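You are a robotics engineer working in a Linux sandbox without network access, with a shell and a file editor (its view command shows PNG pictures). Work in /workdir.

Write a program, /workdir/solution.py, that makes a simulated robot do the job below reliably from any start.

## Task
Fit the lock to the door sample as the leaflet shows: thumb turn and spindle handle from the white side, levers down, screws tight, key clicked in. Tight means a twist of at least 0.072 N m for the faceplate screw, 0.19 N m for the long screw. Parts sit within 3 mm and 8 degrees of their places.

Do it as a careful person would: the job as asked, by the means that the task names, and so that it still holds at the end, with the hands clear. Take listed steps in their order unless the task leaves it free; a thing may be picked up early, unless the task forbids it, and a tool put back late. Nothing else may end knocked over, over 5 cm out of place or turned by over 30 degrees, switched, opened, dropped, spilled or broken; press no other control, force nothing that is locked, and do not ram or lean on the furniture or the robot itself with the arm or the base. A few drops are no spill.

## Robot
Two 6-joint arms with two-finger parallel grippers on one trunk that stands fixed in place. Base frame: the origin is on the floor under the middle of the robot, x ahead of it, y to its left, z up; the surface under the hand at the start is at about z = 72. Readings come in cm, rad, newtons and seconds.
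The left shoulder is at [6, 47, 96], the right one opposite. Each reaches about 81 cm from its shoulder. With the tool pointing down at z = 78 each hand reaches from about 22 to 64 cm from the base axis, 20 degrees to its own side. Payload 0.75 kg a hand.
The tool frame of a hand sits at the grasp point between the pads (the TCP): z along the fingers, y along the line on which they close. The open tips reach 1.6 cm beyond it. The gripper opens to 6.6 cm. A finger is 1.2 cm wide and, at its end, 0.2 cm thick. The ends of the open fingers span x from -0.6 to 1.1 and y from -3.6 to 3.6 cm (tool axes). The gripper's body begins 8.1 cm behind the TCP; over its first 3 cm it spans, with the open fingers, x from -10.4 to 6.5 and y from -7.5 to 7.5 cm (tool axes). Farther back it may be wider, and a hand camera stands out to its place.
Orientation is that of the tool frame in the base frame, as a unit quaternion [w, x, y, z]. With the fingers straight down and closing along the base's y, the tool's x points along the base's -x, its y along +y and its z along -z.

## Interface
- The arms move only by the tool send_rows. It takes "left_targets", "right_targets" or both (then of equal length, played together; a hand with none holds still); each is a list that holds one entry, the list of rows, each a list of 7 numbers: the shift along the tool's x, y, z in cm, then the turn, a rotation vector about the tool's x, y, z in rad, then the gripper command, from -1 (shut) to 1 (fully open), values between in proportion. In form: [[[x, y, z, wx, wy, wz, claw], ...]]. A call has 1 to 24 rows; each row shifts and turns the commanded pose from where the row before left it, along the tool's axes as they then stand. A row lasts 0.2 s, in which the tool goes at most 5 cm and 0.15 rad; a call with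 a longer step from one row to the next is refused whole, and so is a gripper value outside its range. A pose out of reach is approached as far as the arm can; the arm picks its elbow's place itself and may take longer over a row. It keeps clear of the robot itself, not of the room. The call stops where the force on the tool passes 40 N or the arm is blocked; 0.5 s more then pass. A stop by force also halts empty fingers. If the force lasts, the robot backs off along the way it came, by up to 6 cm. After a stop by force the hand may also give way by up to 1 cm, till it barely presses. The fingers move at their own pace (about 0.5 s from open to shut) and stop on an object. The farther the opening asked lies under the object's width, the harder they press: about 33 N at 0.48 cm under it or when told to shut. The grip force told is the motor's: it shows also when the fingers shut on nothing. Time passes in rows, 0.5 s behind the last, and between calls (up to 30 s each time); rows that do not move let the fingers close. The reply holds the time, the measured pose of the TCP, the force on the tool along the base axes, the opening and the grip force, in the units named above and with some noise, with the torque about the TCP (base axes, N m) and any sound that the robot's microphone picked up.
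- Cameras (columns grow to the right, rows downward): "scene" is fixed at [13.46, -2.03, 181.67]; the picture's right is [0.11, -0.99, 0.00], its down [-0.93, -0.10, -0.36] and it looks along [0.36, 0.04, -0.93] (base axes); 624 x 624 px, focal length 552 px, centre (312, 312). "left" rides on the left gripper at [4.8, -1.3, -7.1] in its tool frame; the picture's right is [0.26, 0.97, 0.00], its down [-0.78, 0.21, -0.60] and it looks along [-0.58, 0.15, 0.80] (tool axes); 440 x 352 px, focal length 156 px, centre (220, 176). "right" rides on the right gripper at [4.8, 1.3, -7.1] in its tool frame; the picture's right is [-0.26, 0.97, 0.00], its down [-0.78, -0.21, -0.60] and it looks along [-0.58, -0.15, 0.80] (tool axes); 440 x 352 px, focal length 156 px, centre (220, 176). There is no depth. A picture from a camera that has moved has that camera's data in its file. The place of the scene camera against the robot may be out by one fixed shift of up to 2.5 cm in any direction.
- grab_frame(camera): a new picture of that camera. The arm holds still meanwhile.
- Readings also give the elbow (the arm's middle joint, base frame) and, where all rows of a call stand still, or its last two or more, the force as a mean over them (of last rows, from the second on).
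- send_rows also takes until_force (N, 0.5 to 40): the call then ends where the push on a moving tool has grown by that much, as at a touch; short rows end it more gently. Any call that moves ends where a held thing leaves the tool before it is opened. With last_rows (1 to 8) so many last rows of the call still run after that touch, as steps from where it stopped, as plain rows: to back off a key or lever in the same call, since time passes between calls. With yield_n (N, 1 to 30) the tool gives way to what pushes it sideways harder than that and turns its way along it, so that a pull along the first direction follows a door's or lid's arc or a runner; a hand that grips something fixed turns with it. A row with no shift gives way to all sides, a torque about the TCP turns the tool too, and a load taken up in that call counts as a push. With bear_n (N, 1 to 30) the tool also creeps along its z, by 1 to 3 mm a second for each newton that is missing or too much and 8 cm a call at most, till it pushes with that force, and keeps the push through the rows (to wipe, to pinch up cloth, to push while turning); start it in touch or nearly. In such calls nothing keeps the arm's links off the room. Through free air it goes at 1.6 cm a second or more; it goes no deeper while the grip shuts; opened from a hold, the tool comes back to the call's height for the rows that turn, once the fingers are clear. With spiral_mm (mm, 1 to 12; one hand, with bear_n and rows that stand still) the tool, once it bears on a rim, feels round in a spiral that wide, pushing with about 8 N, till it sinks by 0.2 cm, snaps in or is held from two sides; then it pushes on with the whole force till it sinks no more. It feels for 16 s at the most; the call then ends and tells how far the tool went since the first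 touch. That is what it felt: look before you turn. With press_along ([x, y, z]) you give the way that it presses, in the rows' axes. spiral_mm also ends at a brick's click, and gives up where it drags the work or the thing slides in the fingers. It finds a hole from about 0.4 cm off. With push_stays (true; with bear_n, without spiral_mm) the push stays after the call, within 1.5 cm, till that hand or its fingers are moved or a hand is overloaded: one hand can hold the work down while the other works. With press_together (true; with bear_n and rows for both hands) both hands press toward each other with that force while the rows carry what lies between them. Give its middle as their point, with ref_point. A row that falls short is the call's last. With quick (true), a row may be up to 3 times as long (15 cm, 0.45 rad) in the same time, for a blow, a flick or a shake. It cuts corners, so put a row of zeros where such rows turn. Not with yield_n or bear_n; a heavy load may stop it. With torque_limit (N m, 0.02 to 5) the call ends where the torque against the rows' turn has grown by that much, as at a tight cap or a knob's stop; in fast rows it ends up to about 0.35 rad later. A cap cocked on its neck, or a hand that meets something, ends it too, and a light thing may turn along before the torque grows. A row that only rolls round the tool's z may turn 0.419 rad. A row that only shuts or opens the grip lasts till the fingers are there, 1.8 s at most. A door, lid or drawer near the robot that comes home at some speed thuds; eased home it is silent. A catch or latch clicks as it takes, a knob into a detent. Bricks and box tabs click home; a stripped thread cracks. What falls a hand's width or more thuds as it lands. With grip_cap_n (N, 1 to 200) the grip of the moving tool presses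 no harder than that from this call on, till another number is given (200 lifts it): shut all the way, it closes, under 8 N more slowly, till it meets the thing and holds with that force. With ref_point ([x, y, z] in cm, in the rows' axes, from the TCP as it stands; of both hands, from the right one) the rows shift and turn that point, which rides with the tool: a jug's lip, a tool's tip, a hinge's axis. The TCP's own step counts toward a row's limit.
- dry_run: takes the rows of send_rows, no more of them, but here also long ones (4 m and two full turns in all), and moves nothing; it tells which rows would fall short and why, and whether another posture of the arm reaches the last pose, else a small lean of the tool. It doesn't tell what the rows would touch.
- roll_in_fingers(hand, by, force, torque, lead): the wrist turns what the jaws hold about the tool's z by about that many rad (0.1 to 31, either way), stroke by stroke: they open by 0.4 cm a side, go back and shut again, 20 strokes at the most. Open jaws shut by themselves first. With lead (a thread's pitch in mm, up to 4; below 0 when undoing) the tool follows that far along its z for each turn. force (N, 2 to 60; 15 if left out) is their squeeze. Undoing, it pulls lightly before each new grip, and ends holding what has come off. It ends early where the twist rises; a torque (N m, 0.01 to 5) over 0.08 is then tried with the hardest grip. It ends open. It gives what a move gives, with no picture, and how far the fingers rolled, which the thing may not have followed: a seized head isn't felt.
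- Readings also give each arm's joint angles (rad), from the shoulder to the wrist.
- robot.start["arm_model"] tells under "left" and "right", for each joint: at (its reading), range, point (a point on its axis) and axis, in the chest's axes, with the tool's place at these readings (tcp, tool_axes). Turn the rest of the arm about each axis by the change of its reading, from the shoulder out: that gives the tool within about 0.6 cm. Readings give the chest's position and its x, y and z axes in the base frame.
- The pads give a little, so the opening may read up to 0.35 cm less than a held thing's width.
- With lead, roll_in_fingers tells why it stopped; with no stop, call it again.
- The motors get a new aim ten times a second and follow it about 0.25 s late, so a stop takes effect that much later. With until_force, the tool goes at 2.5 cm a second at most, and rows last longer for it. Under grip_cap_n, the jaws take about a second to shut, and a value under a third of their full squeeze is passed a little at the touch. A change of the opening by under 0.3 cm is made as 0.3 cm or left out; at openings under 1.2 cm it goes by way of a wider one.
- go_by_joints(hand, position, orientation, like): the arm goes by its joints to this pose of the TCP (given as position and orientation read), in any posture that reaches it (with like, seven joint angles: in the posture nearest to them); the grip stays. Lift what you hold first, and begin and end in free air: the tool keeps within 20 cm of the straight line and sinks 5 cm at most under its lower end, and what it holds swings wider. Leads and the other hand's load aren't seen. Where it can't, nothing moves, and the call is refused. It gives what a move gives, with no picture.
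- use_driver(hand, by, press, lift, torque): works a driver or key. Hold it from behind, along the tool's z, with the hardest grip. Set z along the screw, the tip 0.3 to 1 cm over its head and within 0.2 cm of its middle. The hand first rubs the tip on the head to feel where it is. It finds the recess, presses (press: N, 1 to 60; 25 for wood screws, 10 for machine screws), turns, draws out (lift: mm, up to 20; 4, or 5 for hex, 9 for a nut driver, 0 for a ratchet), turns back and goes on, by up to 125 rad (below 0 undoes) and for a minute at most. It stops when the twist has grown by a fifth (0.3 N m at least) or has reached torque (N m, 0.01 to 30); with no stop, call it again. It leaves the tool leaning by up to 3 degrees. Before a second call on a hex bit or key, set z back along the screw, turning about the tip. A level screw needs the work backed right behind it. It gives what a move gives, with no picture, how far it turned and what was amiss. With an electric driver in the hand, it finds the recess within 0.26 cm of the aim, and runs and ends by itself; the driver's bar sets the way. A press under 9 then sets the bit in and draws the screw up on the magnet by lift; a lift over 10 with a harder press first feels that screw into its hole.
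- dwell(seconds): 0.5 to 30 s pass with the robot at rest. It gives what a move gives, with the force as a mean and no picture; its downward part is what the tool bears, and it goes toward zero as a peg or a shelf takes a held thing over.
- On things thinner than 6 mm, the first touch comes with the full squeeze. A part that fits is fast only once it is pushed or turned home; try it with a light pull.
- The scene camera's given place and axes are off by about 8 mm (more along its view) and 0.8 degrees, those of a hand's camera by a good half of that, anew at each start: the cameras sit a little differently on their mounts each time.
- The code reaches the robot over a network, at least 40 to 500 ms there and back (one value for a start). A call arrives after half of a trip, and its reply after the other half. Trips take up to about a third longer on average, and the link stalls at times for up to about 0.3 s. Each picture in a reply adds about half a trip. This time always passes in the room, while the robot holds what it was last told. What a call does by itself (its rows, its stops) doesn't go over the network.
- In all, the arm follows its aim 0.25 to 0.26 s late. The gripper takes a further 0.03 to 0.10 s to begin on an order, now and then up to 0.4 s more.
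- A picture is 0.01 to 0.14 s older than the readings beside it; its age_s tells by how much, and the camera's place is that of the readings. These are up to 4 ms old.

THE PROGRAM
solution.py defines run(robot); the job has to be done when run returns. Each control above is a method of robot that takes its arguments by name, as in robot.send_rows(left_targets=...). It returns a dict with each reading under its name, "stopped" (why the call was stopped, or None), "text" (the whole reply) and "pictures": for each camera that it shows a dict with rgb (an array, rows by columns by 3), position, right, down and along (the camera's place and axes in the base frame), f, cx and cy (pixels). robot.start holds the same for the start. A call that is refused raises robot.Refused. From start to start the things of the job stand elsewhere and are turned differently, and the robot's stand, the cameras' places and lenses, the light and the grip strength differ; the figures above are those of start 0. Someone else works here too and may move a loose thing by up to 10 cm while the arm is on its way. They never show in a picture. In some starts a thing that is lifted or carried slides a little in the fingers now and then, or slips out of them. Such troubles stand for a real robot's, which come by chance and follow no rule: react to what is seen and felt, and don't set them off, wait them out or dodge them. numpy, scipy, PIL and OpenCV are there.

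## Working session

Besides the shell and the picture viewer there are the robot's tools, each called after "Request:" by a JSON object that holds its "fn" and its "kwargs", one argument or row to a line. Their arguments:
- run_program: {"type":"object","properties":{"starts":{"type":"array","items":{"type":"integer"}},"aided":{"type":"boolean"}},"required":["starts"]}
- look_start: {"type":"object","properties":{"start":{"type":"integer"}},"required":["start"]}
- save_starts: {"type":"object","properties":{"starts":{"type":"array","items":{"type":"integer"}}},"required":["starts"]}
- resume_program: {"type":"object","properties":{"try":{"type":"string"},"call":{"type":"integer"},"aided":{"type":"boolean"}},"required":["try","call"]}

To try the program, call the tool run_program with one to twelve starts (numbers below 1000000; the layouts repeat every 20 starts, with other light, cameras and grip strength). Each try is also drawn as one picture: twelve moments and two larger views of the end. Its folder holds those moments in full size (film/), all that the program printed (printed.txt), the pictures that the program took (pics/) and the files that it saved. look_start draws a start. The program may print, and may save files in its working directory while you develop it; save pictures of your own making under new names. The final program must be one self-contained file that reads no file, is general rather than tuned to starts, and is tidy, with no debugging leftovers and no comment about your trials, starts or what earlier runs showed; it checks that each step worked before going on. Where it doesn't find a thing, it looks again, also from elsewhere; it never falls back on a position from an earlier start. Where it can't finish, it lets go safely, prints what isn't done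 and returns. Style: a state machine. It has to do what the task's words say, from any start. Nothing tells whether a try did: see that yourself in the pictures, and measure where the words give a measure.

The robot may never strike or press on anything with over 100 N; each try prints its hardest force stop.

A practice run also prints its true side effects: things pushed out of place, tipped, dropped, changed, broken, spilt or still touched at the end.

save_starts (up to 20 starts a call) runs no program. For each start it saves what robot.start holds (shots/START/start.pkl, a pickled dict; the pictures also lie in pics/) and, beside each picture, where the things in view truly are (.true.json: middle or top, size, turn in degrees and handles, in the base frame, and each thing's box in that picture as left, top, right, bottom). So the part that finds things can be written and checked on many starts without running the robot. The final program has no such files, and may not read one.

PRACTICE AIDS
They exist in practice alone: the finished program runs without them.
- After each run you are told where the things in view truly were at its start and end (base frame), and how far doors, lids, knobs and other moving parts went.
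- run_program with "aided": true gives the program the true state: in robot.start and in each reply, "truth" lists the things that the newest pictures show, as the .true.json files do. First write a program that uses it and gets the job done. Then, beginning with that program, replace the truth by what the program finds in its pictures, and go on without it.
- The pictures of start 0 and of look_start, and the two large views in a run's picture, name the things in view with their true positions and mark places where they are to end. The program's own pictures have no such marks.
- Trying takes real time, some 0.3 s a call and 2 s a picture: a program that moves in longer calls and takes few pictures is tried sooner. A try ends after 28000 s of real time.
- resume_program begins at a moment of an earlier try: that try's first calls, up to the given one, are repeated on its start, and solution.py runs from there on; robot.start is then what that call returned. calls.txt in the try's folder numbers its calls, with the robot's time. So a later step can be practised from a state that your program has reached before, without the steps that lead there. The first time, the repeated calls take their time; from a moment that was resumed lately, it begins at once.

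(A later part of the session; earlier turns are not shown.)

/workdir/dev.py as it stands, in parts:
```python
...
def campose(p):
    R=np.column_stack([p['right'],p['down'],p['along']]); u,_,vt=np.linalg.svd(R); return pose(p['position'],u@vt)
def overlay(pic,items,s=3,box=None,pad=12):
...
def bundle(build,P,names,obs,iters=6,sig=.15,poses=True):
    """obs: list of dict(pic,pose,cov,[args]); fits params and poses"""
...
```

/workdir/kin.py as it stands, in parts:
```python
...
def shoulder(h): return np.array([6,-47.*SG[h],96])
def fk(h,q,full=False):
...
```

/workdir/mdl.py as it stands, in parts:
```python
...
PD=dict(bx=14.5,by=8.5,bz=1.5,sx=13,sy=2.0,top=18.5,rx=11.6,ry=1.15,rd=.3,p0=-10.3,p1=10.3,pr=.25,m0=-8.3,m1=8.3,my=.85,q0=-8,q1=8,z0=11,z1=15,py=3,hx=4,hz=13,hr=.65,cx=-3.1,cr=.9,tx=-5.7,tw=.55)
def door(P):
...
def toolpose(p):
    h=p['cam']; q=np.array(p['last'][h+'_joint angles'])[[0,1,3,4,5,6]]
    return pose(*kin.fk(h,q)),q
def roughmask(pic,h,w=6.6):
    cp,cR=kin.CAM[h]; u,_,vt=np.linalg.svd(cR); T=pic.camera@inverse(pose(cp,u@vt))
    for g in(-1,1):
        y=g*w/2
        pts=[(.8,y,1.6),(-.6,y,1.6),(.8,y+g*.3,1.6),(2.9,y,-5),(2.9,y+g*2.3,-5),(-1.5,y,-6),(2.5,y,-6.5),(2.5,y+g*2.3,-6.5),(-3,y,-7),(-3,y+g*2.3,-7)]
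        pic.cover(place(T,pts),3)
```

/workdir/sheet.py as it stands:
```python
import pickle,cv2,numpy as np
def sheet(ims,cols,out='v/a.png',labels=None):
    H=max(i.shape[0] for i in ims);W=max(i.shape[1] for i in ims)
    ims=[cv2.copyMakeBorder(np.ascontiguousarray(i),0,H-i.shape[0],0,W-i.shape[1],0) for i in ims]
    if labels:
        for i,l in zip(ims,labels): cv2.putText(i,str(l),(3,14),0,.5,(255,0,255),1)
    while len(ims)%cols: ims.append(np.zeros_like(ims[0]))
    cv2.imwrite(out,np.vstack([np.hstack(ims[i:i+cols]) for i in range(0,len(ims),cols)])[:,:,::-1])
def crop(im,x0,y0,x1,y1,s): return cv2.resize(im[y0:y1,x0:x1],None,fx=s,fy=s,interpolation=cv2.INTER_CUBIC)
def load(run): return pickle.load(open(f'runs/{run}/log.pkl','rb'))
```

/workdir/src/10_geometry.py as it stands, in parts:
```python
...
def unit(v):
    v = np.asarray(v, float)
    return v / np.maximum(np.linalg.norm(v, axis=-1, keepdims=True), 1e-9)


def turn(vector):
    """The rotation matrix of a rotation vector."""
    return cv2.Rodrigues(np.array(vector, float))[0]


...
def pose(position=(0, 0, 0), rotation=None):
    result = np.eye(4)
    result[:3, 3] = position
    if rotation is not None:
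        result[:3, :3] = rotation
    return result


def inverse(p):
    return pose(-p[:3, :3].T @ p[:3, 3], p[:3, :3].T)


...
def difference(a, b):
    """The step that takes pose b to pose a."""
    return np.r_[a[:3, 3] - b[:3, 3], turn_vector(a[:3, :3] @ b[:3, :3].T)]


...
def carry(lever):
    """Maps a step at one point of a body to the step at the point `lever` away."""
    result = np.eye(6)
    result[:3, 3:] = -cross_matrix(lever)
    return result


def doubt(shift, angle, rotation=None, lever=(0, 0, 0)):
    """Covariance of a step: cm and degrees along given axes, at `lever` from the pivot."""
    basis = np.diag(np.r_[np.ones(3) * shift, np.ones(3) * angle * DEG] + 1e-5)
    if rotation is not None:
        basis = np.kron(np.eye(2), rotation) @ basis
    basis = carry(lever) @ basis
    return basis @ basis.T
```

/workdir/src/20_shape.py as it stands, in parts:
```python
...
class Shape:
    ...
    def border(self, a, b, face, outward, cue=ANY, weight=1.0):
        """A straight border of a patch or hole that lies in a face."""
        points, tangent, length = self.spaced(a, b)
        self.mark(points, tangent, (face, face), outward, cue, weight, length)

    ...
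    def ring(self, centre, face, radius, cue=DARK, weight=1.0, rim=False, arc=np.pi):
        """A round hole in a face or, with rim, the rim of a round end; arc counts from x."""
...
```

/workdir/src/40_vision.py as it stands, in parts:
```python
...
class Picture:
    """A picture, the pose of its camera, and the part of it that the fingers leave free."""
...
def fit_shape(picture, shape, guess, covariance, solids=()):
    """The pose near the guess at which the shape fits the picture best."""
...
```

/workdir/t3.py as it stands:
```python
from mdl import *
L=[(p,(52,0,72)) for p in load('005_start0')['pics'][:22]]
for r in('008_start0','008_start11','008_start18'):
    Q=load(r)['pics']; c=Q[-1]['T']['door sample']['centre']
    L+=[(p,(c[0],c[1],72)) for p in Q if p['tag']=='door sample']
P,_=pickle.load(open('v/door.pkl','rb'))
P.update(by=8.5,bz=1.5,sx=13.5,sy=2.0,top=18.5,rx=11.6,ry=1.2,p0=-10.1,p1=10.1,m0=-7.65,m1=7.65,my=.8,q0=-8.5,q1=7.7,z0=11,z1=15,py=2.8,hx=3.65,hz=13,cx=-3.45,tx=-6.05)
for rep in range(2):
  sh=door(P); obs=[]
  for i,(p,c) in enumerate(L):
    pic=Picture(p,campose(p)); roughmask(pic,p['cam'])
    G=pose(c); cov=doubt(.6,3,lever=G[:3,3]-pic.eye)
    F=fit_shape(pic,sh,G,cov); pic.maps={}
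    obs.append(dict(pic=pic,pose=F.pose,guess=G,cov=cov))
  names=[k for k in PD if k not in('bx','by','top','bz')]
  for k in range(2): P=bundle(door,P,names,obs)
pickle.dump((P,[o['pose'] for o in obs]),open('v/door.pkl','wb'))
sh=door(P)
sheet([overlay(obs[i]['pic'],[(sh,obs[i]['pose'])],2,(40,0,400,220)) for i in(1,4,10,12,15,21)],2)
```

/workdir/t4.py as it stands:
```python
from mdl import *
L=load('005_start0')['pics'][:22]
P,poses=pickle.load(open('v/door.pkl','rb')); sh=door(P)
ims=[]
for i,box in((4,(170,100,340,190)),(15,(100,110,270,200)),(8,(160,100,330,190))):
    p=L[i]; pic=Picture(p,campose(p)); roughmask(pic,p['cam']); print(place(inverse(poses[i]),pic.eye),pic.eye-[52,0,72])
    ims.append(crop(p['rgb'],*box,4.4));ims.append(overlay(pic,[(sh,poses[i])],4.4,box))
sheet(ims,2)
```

View /workdir/v/a.png

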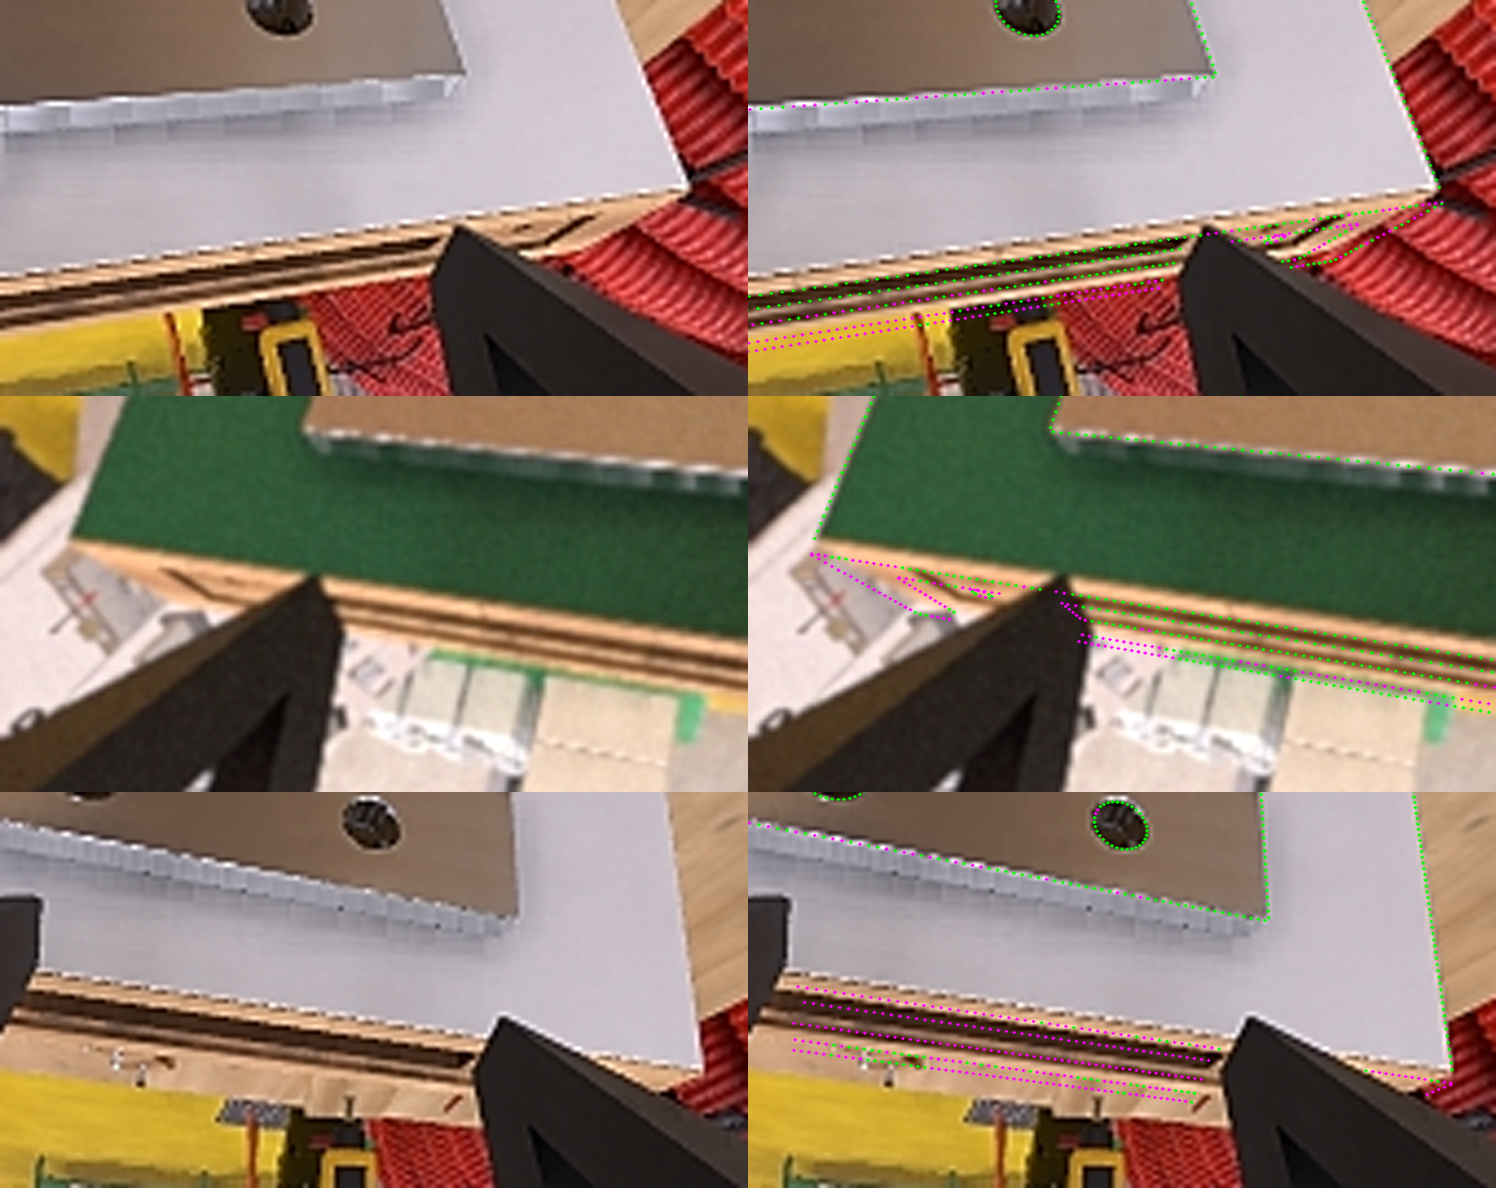

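```bash
cd /workdir && sed -i 's/P.update(by=8.5.*/P.update(bz=1.9,z0=11.45,z1=15.55,hz=13.5,sy=2.0)/; s/not in(.bx.,.by.,.top.,.bz.)/not in("bx","by","top")/' t3.py && python3 t3.py | tail -3 && python3 t4.py
```

```text
bz=1.901(0.010) sx=13.544(0.010) sy=1.965(0.003) rx=11.663(0.013) ry=1.199(0.003) rd=0.297(0.004) p0=-10.122(0.014) p1=10.163(0.017) pr=0.253(0.005) m0=-7.654(0.014) m1=7.702(0.018) my=0.799(0.002) q0=-8.533(0.016) q1=7.535(0.021) z0=11.504(0.015) z1=15.493(0.011) py=2.924(0.010) hx=3.518(0.016) hz=13.558(0.013) hr=0.705(0.007) cx=-3.505(0.015) cr=0.927(0.007) tx=-6.089(0.014) tw=0.589(0.006)
support [0.89 0.85 0.91 0.86 0.91 0.9  0.9  0.84 0.89 0.89 0.92 0.86 0.8  0.86 0.85 0.87 0.88 0.82 0.82 0.84 0.85 0.86 0.88 0.86 0.84 0.83 0.88 0.88 0.85 0.84 0.79 0.84 0.81
 0.86]
[-2.469 14.668 23.2  ] [-2.14 14.88 22.66]
[ -1.595 -14.803  23.122] [ -2.28 -15.07  22.73]
[-1.631 16.563 25.854] [-1.49 16.7  25.32]
```

View /workdir/v/a.png

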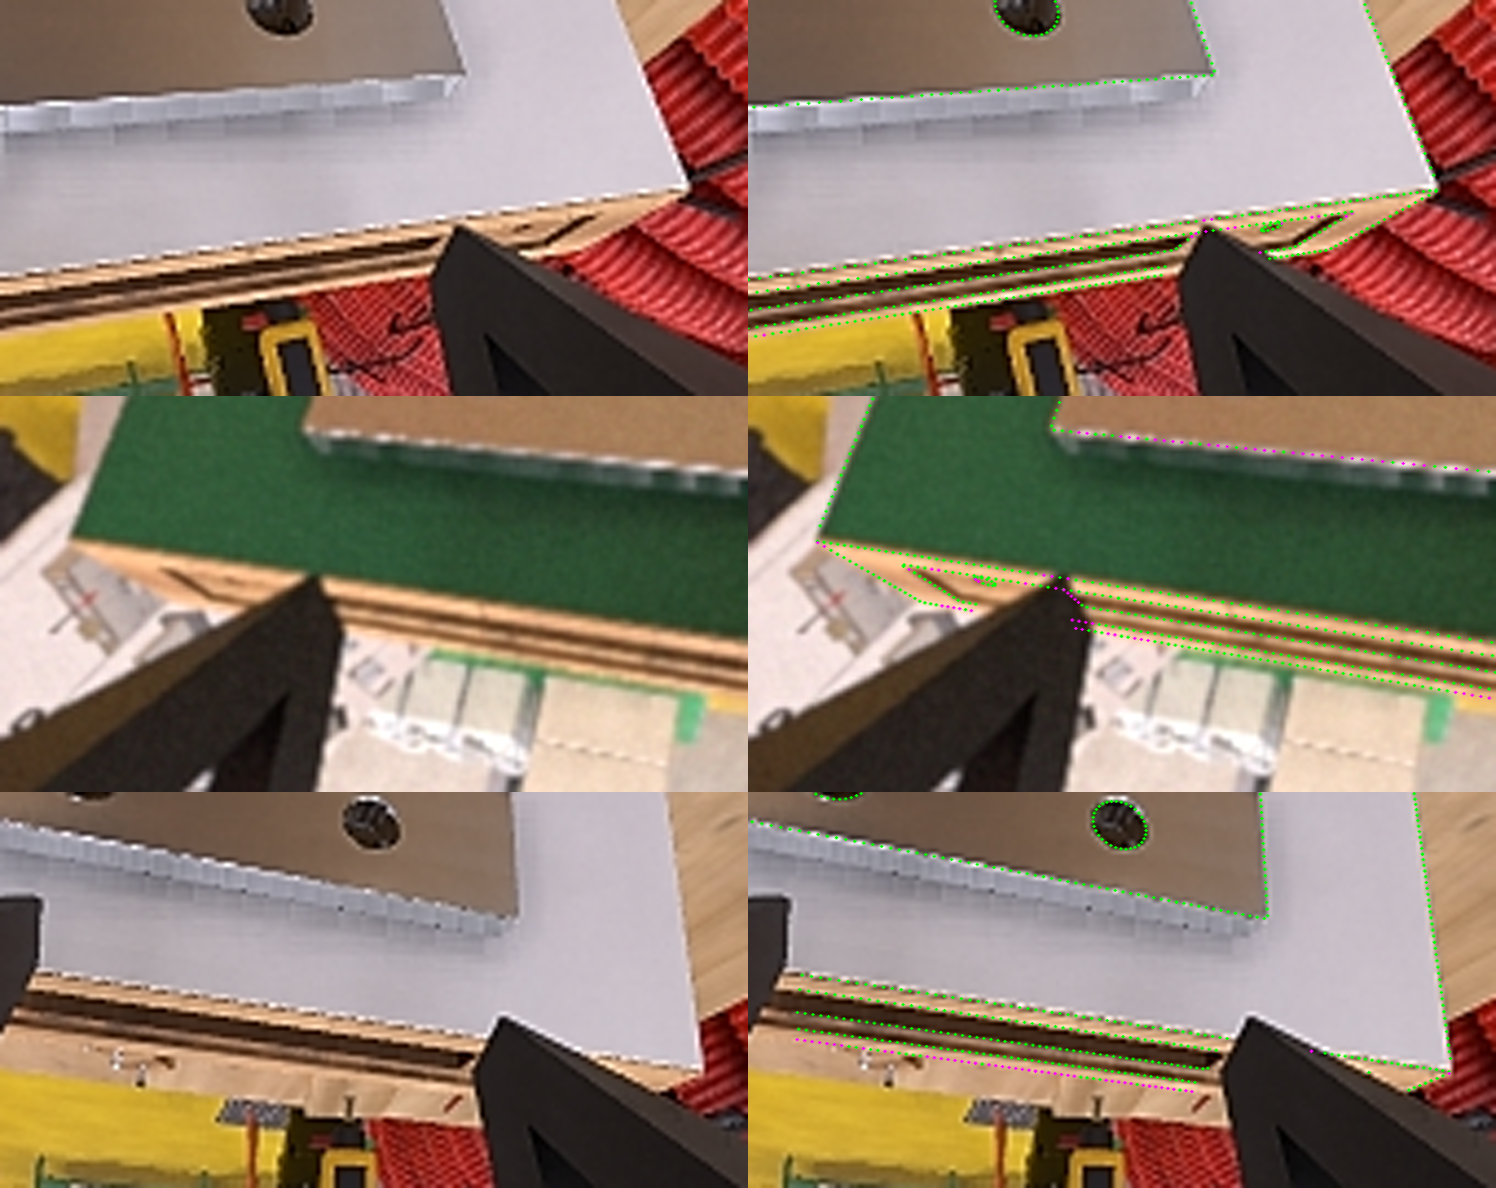

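```bash
cd /workdir && cat >> mdl.py <<'EOF'
PD.update(bz=1.9,sx=13.52,sy=1.97,rx=11.62,ry=1.2,rd=.3,p0=-10.1,p1=10.1,m0=-7.66,m1=7.66,my=.8,q0=-8.5,q1=7.5,z0=11.5,z1=15.5,py=2.92,hx=3.5,hz=13.53,hr=.7,cx=-3.5,cr=.93,tx=-6.08,tw=.59)
EOF
cat > t5.py <<'EOF'
from mdl import *
L=[(p,(52,0,72)) for p in load('005_start0')['pics'][:22]]
sh=door(PD); out=[]
for i,(p,c) in enumerate(L):
    pic=Picture(p,campose(p)); roughmask(pic,p['cam'])
    G=pose(c); cov=doubt(.8,3,lever=G[:3,3]-pic.eye)
    F=fit_shape(pic,sh,G,cov)
    T,q=toolpose(p); C=G@inverse(F.pose)@pic.camera
    K=carry(pic.eye-F.pose[:3,3]); cv=K@F.covariance@K.T
    d=difference(C,pic.camera); M=inverse(T)@pic.camera
    print(i,round(F.support,2),q.round(2),d[:3].round(2),(d[3:]/DEG).round(2),np.sqrt(np.diag(cv))[:3].round(2),(np.sqrt(np.diag(cv))[3:]/DEG).round(2),M[:3,3].round(2))
    out.append(dict(h=p['cam'],q=q,C=C,cov=cv,M=M,qc=p['qc'][p['cam']]))
pickle.dump(out,open('v/cal.pkl','wb'))
EOF
python3 t5.py
```

```text
0 0.89 [0.8  0.59 1.09 0.08 0.93 0.84] [0.09 0.12 0.46] [-0.17  0.17  1.21] [0.04 0.03 0.05] [0.08 0.18 0.08] [ 4.79 -1.39 -7.07]
1 0.86 [0.89 0.59 1.2  0.03 0.85 0.94] [-0.04  0.04  0.3 ] [-0.13 -0.41  1.24] [0.01 0.02 0.02] [0.07 0.05 0.06] [ 4.71 -1.39 -7.11]
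2 0.9 [ 0.77  0.73  0.98 -0.15  0.69  1.02] [-0.35  0.06  0.39] [-0.6  -0.35  0.8 ] [0.12 0.01 0.04] [0.08 0.28 0.09] [ 4.73 -1.5  -7.08]
3 0.86 [ 0.75  0.59  1.26  0.12  0.56 -0.1 ] [-0.07 -0.16  0.49] [-0.05  0.44  0.45] [0.09 0.02 0.03] [0.1  0.13 0.13] [ 4.79 -1.39 -7.07]
4 0.91 [ 0.61  0.56  1.38  0.61  0.61 -1.51] [-0.32 -0.23  0.53] [0.84 0.92 0.53] [0.03 0.02 0.01] [0.06 0.06 0.06] [ 4.76 -1.44 -7.07]
5 0.88 [ 0.55  0.68  1.27  0.69  0.84 -1.45] [-0.2  -0.15  0.5 ] [1.42 0.96 0.66] [0.04 0.03 0.02] [0.1  0.07 0.08] [ 4.74 -1.38 -7.08]
6 0.87 [ 0.6   0.73  1.25  0.64  0.9  -1.32] [-0.08 -0.11  0.49] [1.44 0.88 0.58] [0.03 0.03 0.02] [0.11 0.06 0.07] [ 4.71 -1.43 -7.11]
7 0.83 [ 0.55  0.9   0.93  0.55  0.96 -1.3 ] [-0.22 -0.2   0.51] [1.39 0.67 1.09] [0.03 0.04 0.03] [0.15 0.08 0.08] [ 4.72 -1.36 -7.09]
8 0.89 [ 0.53  0.62  1.18  0.62  0.98 -1.34] [-0.14 -0.17  0.52] [1.4  0.94 0.89] [0.05 0.03 0.02] [0.08 0.09 0.08] [ 4.76 -1.43 -7.11]
9 0.89 [0.53 0.52 1.29 0.59 0.88 0.34] [0.1  0.11 0.14] [0.67 0.71 0.93] [0.08 0.05 0.03] [0.11 0.18 0.13] [ 4.81 -1.43 -7.12]
10 0.92 [0.45 0.04 1.66 0.18 1.02 0.44] [0.11 0.02 0.42] [ 0.6  -0.14  1.41] [0.18 0.15 0.09] [0.21 0.22 0.23] [ 4.82 -1.33 -7.05]
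11 0.86 [0.8  0.58 1.1  0.08 0.93 0.84] [ 0.5  -0.78 -0.49] [-1.88  0.12  0.58] [0.04 0.04 0.05] [0.09 0.17 0.09] [ 4.81  1.38 -7.14]
12 0.8 [0.88 0.58 1.2  0.03 0.85 0.94] [ 0.51 -0.83 -0.54] [-1.98  0.05  0.66] [0.01 0.02 0.02] [0.07 0.06 0.06] [ 4.85  1.37 -7.15]
13 0.85 [ 0.77  0.72  0.99 -0.16  0.69  1.02] [ 0.48 -0.86 -0.4 ] [-1.94  0.48  0.24] [0.13 0.02 0.05] [0.08 0.34 0.12] [ 4.86  1.41 -7.06]
14 0.85 [ 0.74  0.59  1.27  0.13  0.56 -0.1 ] [ 0.96 -0.38 -0.05] [-1.62  0.06  0.55] [0.07 0.02 0.02] [0.11 0.11 0.14] [ 4.91  1.39 -7.16]
15 0.87 [ 0.61  0.55  1.39  0.61  0.61 -1.5 ] [0.69 0.29 0.38] [-1.1   0.3   1.15] [0.03 0.02 0.02] [0.07 0.06 0.06] [ 4.8   1.4  -7.09]
16 0.87 [ 0.55  0.67  1.28  0.7   0.83 -1.46] [0.78 0.24 0.33] [-1.05  0.25  1.18] [0.04 0.03 0.03] [0.1  0.08 0.08] [ 4.83  1.4  -7.13]
17 0.82 [ 0.6   0.72  1.26  0.65  0.9  -1.33] [0.82 0.21 0.19] [-1.11  0.23  1.22] [0.03 0.03 0.02] [0.12 0.06 0.07] [ 4.79  1.44 -7.13]
18 0.83 [ 0.55  0.89  0.95  0.56  0.96 -1.31] [0.75 0.23 0.27] [-1.25  0.11  0.97] [0.03 0.03 0.03] [0.15 0.08 0.07] [ 4.79  1.36 -7.11]
19 0.85 [ 0.53  0.61  1.19  0.62  0.99 -1.34] [0.79 0.24 0.27] [-0.96  0.17  1.13] [0.05 0.03 0.02] [0.09 0.09 0.09] [ 4.86  1.46 -7.11]
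20 0.85 [0.53 0.52 1.28 0.59 0.89 0.33] [ 0.35 -0.55 -0.52] [-1.49  0.13  0.86] [0.08 0.05 0.03] [0.12 0.17 0.14] [ 4.82  1.38 -7.17]
21 0.86 [0.45 0.04 1.66 0.18 1.03 0.44] [ 0.23 -0.69 -0.18] [-1.46  0.3   0.42] [0.19 0.16 0.1 ] [0.23 0.22 0.26] [ 4.93  1.32 -7.12]
```

```bash
cd /workdir && cat > t6.py <<'EOF'
from mdl import *
D=pickle.load(open('v/cal.pkl','rb'))
def grav(h,q):
    p,R,ax,pt=kin.fk(h,q,True)
    # point masses: upper arm, forearm, wrist, gripper
    ms=[(0.8,(pt[1]+pt[2])/2,1),(0.75,(pt[2]+pt[3])/2,2),(0.75,pt[3]+R[:,2]*9,5)]
    return np.array([sum(m*np.cross(c-pt[j],[0,0,-9.81])@ax[j]/100 for m,c,k in ms if k>=j) for j in range(6)])
for h in('left','right'):
    S=[d for d in D if d['h']==h]
    M0=S[0]['M'].copy(); M0[:3,3]=np.mean([d['M'][:3,3] for d in S],0)
    for name,sg in {'joints':[3]*6+[1e-4]*24,'joints+mount':[3]*6+[.5]*3+[1]*3+[1e-4]*18,'j+m+base':[3]*6+[.5]*3+[1]*3+[.5]*3+[.5]*3+[1e-4]*12,'j+m+sag':[3]*6+[.5]*3+[1]*3+[1e-4]*6+[1]*6+[1e-4]*6,'j+m+gain':[3]*6+[.5]*3+[1]*3+[1e-4]*12+[1]*6,'m+base':[1e-4]*6+[.5]*3+[2]*3+[1]*3+[2]*3+[1e-4]*12}.items():
        sg=np.array(sg,float)
        def err(x,d):
            q=d['q']+x[:6]*DEG+x[18:24]*DEG*grav(h,d['q'])+x[24:30]*DEG*d['q']
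            T=pose(*kin.fk(h,q))@pose(M0[:3,3]+x[6:9],turn(x[9:12]*DEG)@M0[:3,:3])
            B=pose(kin.shoulder(h)); T=B@pose(x[12:15],turn(x[15:18]*DEG))@inverse(B)@T
            return difference(d['C'],T)
        def res(z):
            x=z*sg
            return np.r_[np.concatenate([np.linalg.solve(np.linalg.cholesky(d['cov']*2+doubt(.03,.06)),err(x,d)) for d in S]),z]
        s=least_squares(res,np.zeros(30)); x=s.x*sg; E=np.array([err(x,d) for d in S]); E[:,3:]/=DEG
        print(h,name,'chi2 %.0f'%(2*s.cost),'rms',np.sqrt((E**2).mean(0)).round(2)); print('     ',x[sg>1e-3].round(2))
EOF
python3 t6.py
```

```text
left joints chi2 345 rms [0.15 0.15 0.12 0.41 0.28 0.3 ]
      [ 0.34 -0.39 -0.16 -1.66  0.51  2.53]
left joints+mount chi2 52 rms [0.07 0.04 0.05 0.12 0.17 0.11]
      [ 0.59 -0.13 -0.02 -1.91  0.02  2.45 -0.26  0.19 -0.33  0.42  0.2  -0.31]
left j+m+base chi2 37 rms [0.07 0.03 0.05 0.1  0.17 0.1 ]
      [ 0.7  -0.96  0.43 -1.79 -0.    2.55 -0.26  0.16 -0.42  0.43  0.11 -0.31  0.27 -0.02 -0.17  0.44  0.23 -0.02]
left j+m+sag chi2 40 rms [0.07 0.03 0.05 0.11 0.17 0.1 ]
      [ 0.6   0.41 -0.92 -1.93  0.01  2.48 -0.26  0.18 -0.4   0.46  0.18 -0.31  0.   -0.05  0.23  0.04 -0.    0.  ]
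left j+m+gain chi2 37 rms [0.06 0.04 0.04 0.1  0.16 0.1 ]
      [ 0.62  0.22 -0.38 -1.98 -0.02  2.48 -0.28  0.19 -0.49  0.45  0.21 -0.31  0.01 -0.15  0.16  0.22 -0.03  0.07]
left m+base chi2 566 rms [0.16 0.1  0.16 0.35 0.32 0.25]
      [-0.46 -0.21 -0.11  0.18  0.18 -2.24  0.4   0.73  0.24  1.12 -0.75 -0.81]
right joints chi2 3162 rms [0.2  0.5  0.35 0.57 0.24 0.41]
      [-0.76  1.17 -2.06 -0.18  2.3  -1.26]
right joints+mount chi2 142 rms [0.11 0.08 0.1  0.21 0.19 0.17]
      [-0.05  0.52 -0.74 -0.67  1.35 -0.64 -0.42 -0.69 -0.02  0.27  0.08  0.12]
right j+m+base chi2 41 rms [0.08 0.04 0.03 0.07 0.14 0.11]
      [ 0.2  -0.4   0.49 -0.27  1.03 -0.57 -0.38 -0.66  0.04  0.19 -0.18  0.12  0.53  0.01  0.1  -0.63 -0.19  0.01]
right j+m+sag chi2 116 rms [0.14 0.07 0.08 0.2  0.22 0.15]
      [ 0.01  1.22 -2.18 -0.91  1.3  -0.56 -0.41 -0.68 -0.18  0.19  0.14  0.13  0.   -0.06  0.35 -0.97 -0.14 -0.  ]
right j+m+gain chi2 112 rms [0.14 0.07 0.08 0.2  0.21 0.18]
      [ 0.04  1.03 -1.07 -0.82  1.36 -0.62 -0.41 -0.69 -0.19  0.22  0.11  0.13 -0.06 -0.32  0.03  0.31 -0.04 -0.06]
right m+base chi2 252 rms [0.17 0.06 0.13 0.16 0.16 0.29]
      [-0.41 -0.84  0.45  0.26 -0.32 -1.19 -0.04 -0.32  1.67 -1.23  0.96  0.09]
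```

```bash
cd /workdir
python3 -c "
from sheet import *
P=load('008_start0')['pics']
def g(im): return (255*(im/255.)**.5).astype(np.uint8)
ims=[]
for i in(9,12):
    im=crop(g(P[i]['rgb']),0,100,440,352,3.4)
    for u in range(0,440,20): cv2.line(im,(int((u+.5)*3.4),0),(int((u+.5)*3.4),8),(255,0,0)); cv2.putText(im,str(u),(int(u*3.4),20),0,.4,(255,0,0))
    ims.append(im); print(P[i]['last']['left_grip_width'])
sheet(ims,1)
"
```

```text
6.6
2.0
```

View /workdir/v/a.png

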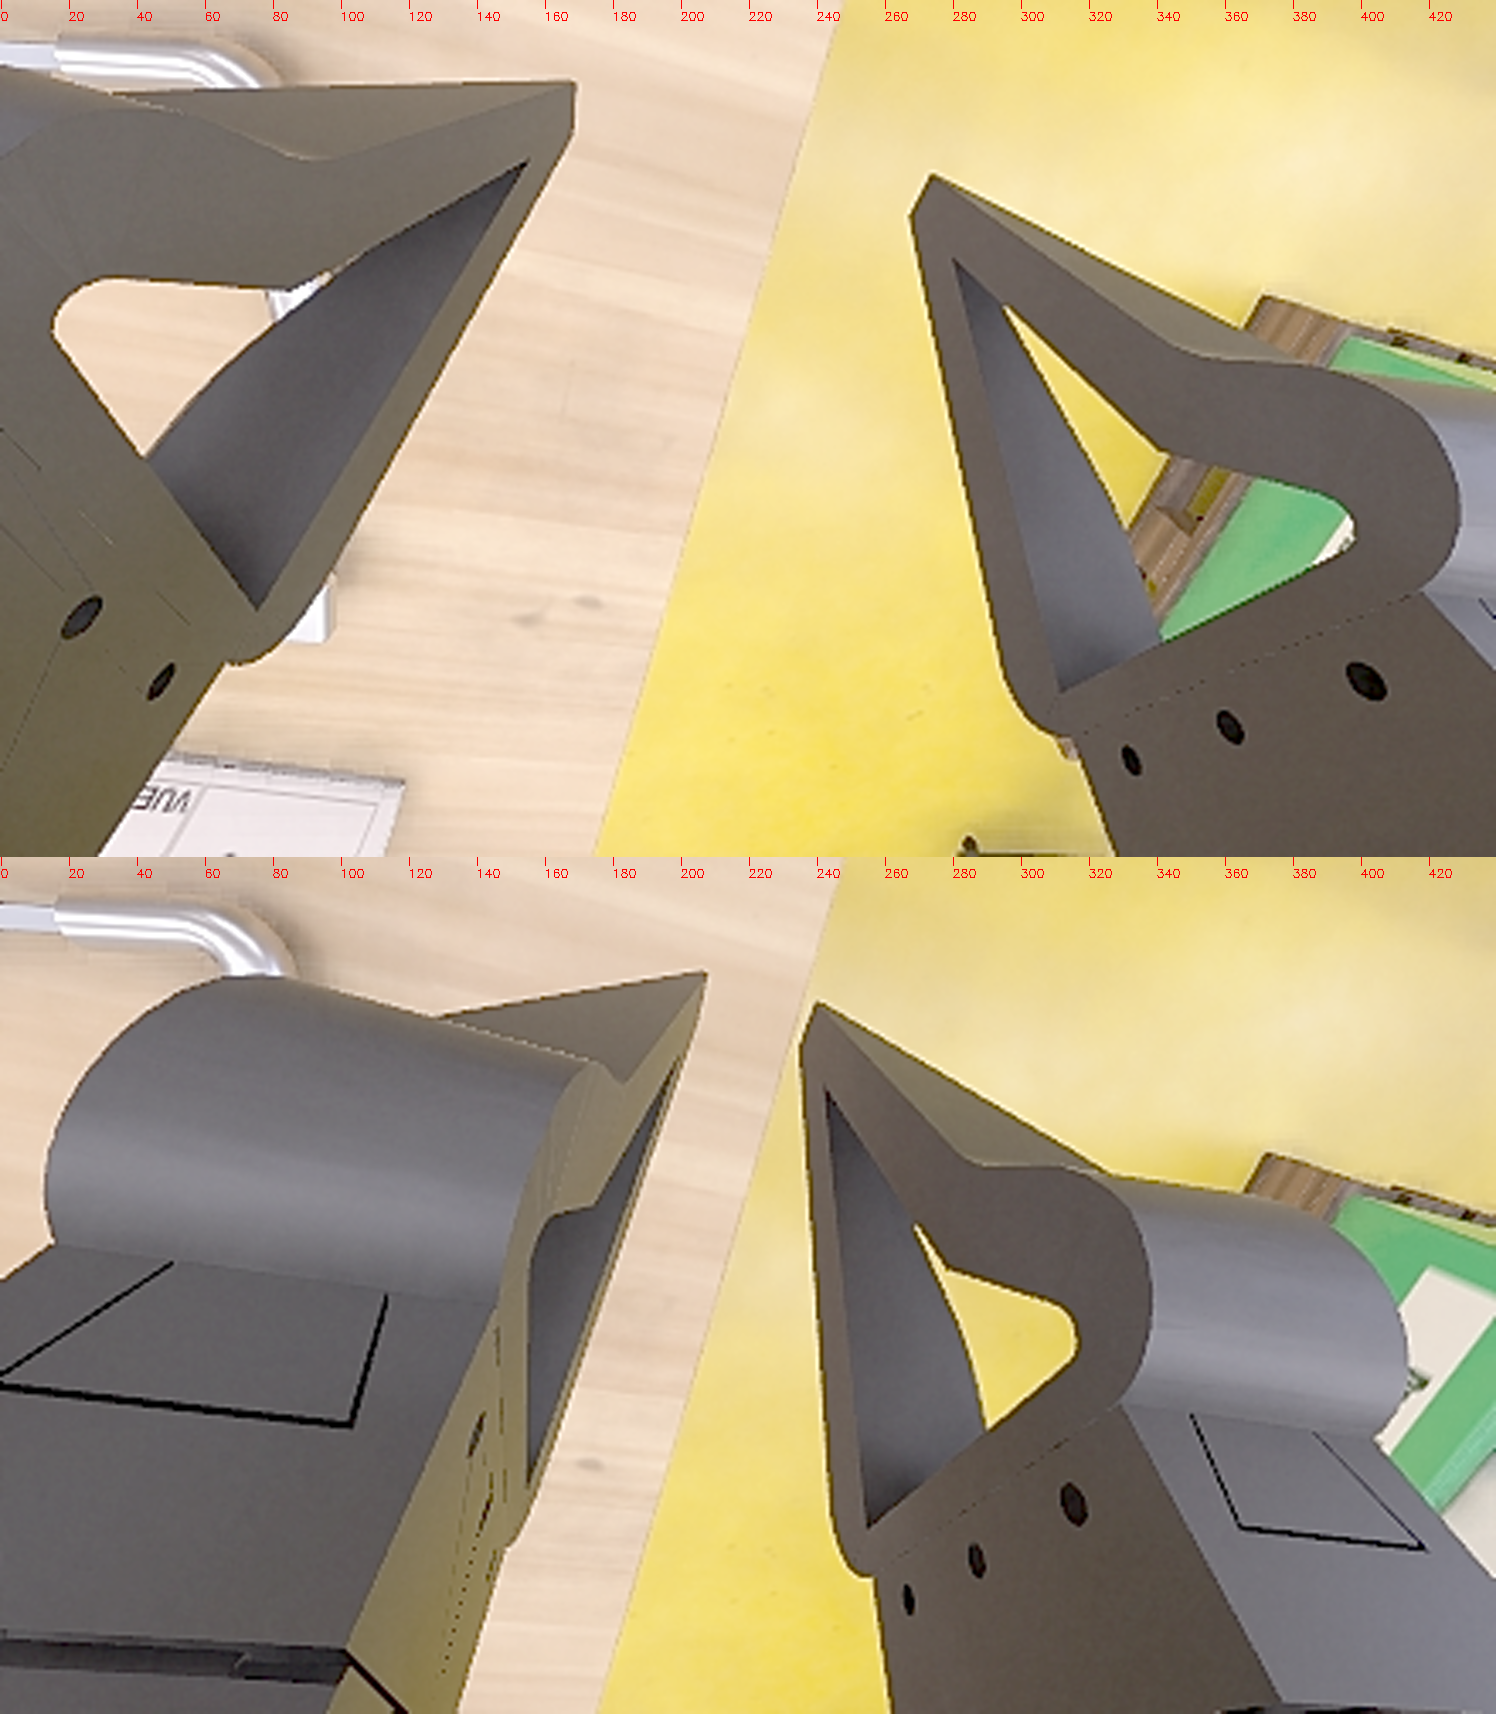

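```bash
cd /workdir && cat > t7.py <<'EOF'
from mdl import *
p=load('008_start0')['pics'][9]; T,q=toolpose(p); M=inverse(T)@campose(p); print(M)
def ray(u,v,R):
    if v>857: v-=857
    return unit(R@[(u/3.4-220)/156,(v/3.4+100-176)/156,1])
obs={'tipT':[(-3.3,574,84),(3.3,932,177),(-1,706,973),(1,817,1004)],'tipB':[(-3.3,573,133),(3.3,911,216),(-1,701,1010),(1,801,1045)],
'apex':[(-3.3,527,160),(3.3,955,258),(-1,682,1055),(1,827,1090)],'wbase':[(-3.3,258,608),(3.3,1060,692),(-1,528,1485),(1,867,1527)],
'h1':[(-3.3,160,681),(3.3,1131,760),(1,908,1598)],'h2':[(-3.3,81,616),(3.3,1230,727),(-1,484,1513),(1,976,1560)],'h3':[(3.3,1366,680),(-1,477,1433),(1,1073,1503)],
'notch':[(-3.3,228,662),(3.3,1062,737),(-1,506,1548),(1,873,1577)],'knee':[(-3.3,292,290),(3.3,1161,451),(-1,594,1205),(1,946,1270)],'bb':[(3.3,1422,591),(-1,497,1303),(1,1122,1405)],'obb':[(-1,55,1245),(1,1374,1440)]}
def res(x):
    r=[]; R=turn(x[1:4])@M[:3,:3]; c=M[:3,3]+[-.26,x[0],-.4]
    for i,(k,l) in enumerate(obs.items()):
        a,e,z=x[4+3*i:7+3*i]
        for y,u,v in l:
            d=np.array([a,y+np.sign(y)*e,z])-c; r+=list((unit(d)-ray(u,v,R))*156)
    return np.r_[r,x[1:4]/DEG*[.1,5,.1]]
s=least_squares(res,np.r_[0,0,0,0,np.tile([0,0,-3],len(obs))]); x=s.x
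print(x[0],x[1:4]/DEG,np.abs(s.fun).max())
for i,k in enumerate(obs): print(k,x[4+3*i:7+3*i].round(2))
R=turn(x[1:4])@M[:3,:3]; c=M[:3,3]+[-.26,x[0],-.4]
def onplane(u,v,y):
    d=ray(u,v,R); return (c+d*(y-c[1])/d[1])[[0,2]].round(2)
for n,(u,v) in dict(a=(1003,670),b=(1020,715),c=(1185,352),d=(1220,358),e=(1320,366),f=(1400,392),g=(1445,440),h=(1461,510),i=(1450,560),j=(1320,494),k=(1350,515),l=(1352,545),m=(1160,640),n=(1112,857)).items(): print(n,onplane(u,v,3.3))
EOF
python3 t7.py
```

```text
[[ 0.256 -0.775 -0.578  4.8  ]
 [ 0.967  0.205  0.153 -1.466]
 [-0.001 -0.598  0.802 -7.026]
 [ 0.     0.     0.     1.   ]]
0.2757891717794457 [ 0.491  0.    -0.132] 2.0410917983136256
tipT [0.84 0.05 1.63]
tipB [ 0.03 -0.01  1.54]
apex [ 0.3   0.18 -0.32]
wbase [-1.66  0.72 -5.52]
h1 [-1.12  0.78 -6.19]
h2 [ 0.05  0.8  -6.19]
h3 [ 1.25  0.8  -6.18]
notch [-1.92  0.79 -5.88]
knee [ 1.09  0.62 -4.33]
bb [ 1.95  0.81 -5.88]
obb [ 1.97  2.67 -5.91]
a [-1.56 -5.43]
b [-1.51 -5.83]
c [ 2.25 -4.2 ]
d [ 2.43 -4.43]
e [ 2.88 -4.91]
f [ 3.07 -5.28]
g [ 3.02 -5.59]
h [ 2.8  -5.89]
i [ 2.58 -6.05]
j [ 2.29 -5.51]
k [ 2.34 -5.68]
l [ 2.23 -5.81]
m [ 0.55 -5.8 ]
n [-0.91 -6.84]
```

```bash
cd /workdir && cat >> mdl.py <<'EOF'
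PF=dict(e0=0.0,es=.103,tz=1.6,t0=.03,t1=.84,fx=-1.85,ox=1.35,oy=2.3,kx=1.09,kz=-4.33,jx=1.55,jz=-5.2,wz=-5.55,ax=.3,az=-.32,hz_=-6.19,h1=-1.12,h2=.05,h3=1.25,tt=.1,hr_=.12)
def fingers(P,w):
    globals().update(P); s=Shape()
    for g in(-1,1):
        def on(x,z): return np.array([x,g*(w/2+e0+es*(1.6-z)),z])
        n=unit([0,-g,-es]); 
        s.border(on(t0,tz),on(t1,tz),n,Z,DARK,2)
        s.border(on(t0,tz),on(fx,-5.2),n,-X,DARK)
        a=np.array([t1,g*(w/2+tt),tz]); b=np.array([ox,g*(w/2+oy),-4.2])
        s.border(a,a+(b-a)*.7,X,g*Y,DARK)
        s.border(on(kx,kz),on(jx,jz),n,-X,DARK)
        s.border(on(.4,wz),on(1.3,wz),n,Z,DARK)
        if g*w!=-99: s.border(on(ax,az)*.2+on(kx,kz)*.8,on(kx,kz),n,-X,DARK)
        for x in(h1,h2,h3): s.ring(on(x,hz_),n,hr_,DARK,.3)
    return s
EOF
cat > t8.py <<'EOF'
from mdl import *
L=[]
for r in('008_start0','008_start11','008_start18'):
    L+=[(p,p['cam'],p['last']) for p in load(r)['pics'] if p['tag']=='finger' and p['last'][p['cam']+'_grip_width']>3]
for S in range(20):
    st=pickle.load(open(f'shots/{S}/start.pkl','rb'))
    L+=[(st['pictures'][h],h,st) for h in('left','right')]
P=PF
for rep in range(2):
  obs=[]
  for p,h,last in L:
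    q=np.array(last[h+'_joint angles'])[[0,1,3,4,5,6]]; T=pose(*kin.fk(h,q)); w=last[h+'_grip_width']
    pic=Picture(p,inverse(T)@campose(p)); G=pose(); cov=doubt(.35,.6,lever=-pic.eye)
    F=fit_shape(pic,fingers(P,w),G,cov); pic.maps={}
    obs.append(dict(pic=pic,pose=F.pose,guess=G,cov=cov,args=(w,),h=h))
  P=bundle(fingers,P,[k for k in P if k not in('jz','az')],obs,sig=.3)
E=np.array([difference(inverse(o['pose'])@o['pic'].camera,o['pic'].camera) for o in obs]); E[:,3:]/=DEG
print(E[:18]); print(E[18:].mean(0),E[18:].std(0)); print([o['pic'].f for o in obs[18:]])
pickle.dump(P,open('v/fing.pkl','wb'))
sheet([overlay(obs[i]['pic'],[(fingers(P,*obs[i]['args']),obs[i]['pose'])],1.7,(0,100,440,352)) for i in(0,2,3,5,20,25)],2)
EOF
python3 t8.py
```

```text
e0=-0.002(0.019) es=0.105(0.002) tz=2.048(0.062) t0=0.171(0.048) t1=0.705(0.050) fx=-2.395(0.054) ox=1.431(0.052) oy=1.844(0.065) kx=0.988(0.045) kz=-4.026(0.054) jx=1.552(0.047) wz=-4.986(0.045) ax=0.277(0.064) hz_=-5.624(0.044) h1=-1.437(0.049) h2=-0.188(0.046) h3=1.041(0.044) tt=0.308(0.044) hr_=0.106(0.002)
support [0.46 0.47 0.44 0.55 0.54 0.43 0.58 0.6  0.5  0.46 0.55 0.42 0.54 0.56 0.46 0.54 0.55 0.44 0.38 0.53 0.58 0.51 0.46 0.39 0.45 0.47 0.52 0.51 0.53 0.52 0.46 0.55 0.44
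 0.41 0.53 0.48 0.46 0.41 0.37 0.64 0.55 0.37 0.53 0.45 0.49 0.4  0.52 0.43 0.41 0.33 0.57 0.41 0.53 0.53 0.52 0.52 0.44 0.38]
e0=0.030(0.024) es=0.097(0.002) tz=2.485(0.074) t0=0.142(0.051) t1=0.561(0.051) fx=-2.591(0.060) ox=1.683(0.051) oy=1.206(0.061) kx=1.036(0.045) kz=-4.171(0.049) jx=1.659(0.050) wz=-4.642(0.046) ax=0.271(0.057) hz_=-5.263(0.045) h1=-1.521(0.053) h2=-0.247(0.050) h3=0.954(0.045) tt=0.409(0.039) hr_=0.101(0.003)
support [0.64 0.64 0.55 0.67 0.58 0.45 0.61 0.65 0.55 0.61 0.61 0.51 0.59 0.59 0.56 0.6  0.58 0.51 0.64 0.62 0.63 0.59 0.53 0.6  0.56 0.54 0.61 0.56 0.58 0.63 0.62 0.6  0.6
 0.52 0.6  0.6  0.51 0.57 0.56 0.73 0.57 0.56 0.58 0.59 0.55 0.59 0.57 0.56 0.61 0.47 0.62 0.43 0.6  0.57 0.58 0.57 0.54 0.49]
[[-0.278  0.241 -0.46   0.344 -0.107 -0.158]
 [-0.264  0.277 -0.398  0.505  0.085  0.071]
 [-0.375  0.254 -0.17   0.257  0.514 -0.433]
 [-0.426 -0.788  0.094  0.033 -0.07  -0.636]
 [-0.463 -0.58   0.125  0.394 -0.159  0.606]
 [-0.074 -0.046  0.322 -0.134  0.519 -0.163]
 [ 0.087  0.081 -0.145 -0.127  0.127  0.207]
 [ 0.077  0.121 -0.137 -0.012  0.469  0.324]
 [ 0.358 -0.099 -0.445 -0.33   0.209 -0.084]
 [-0.108 -0.027  0.224 -0.004 -0.241 -0.154]
 [-0.111 -0.048  0.202 -0.103  0.11  -0.214]
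 [ 0.344  0.244 -0.715 -0.326 -0.031 -0.328]
 [ 0.296 -0.032  0.297  0.066  0.268 -0.168]
 [ 0.312  0.013  0.205  0.155  0.241  0.105]
 [ 0.733 -0.302 -0.245 -0.007  0.34  -0.232]
 [-0.078  0.017  0.29   0.051  0.088  0.011]
 [-0.047  0.08   0.205 -0.009  0.279 -0.104]
 [ 0.305  0.316 -0.359 -0.026  0.103 -0.015]]
[-0.    -0.04  -0.009 -0.003 -0.043  0.023] [0.372 0.311 0.398 0.245 0.305 0.323]
[156.0, 156.0, 156.0, 156.0, 156.0, 156.0, 156.0, 156.0, 156.0, 156.0, 156.0, 156.0, 156.0, 156.0, 156.0, 156.0, 156.0, 156.0, 156.0, 156.0, 156.0, 156.0, 156.0, 156.0, 156.0, 156.0, 156.0, 156.0, 156.0, 156.0, 156.0, 156.0, 156.0, 156.0, 156.0, 156.0, 156.0, 156.0, 156.0, 156.0]
```

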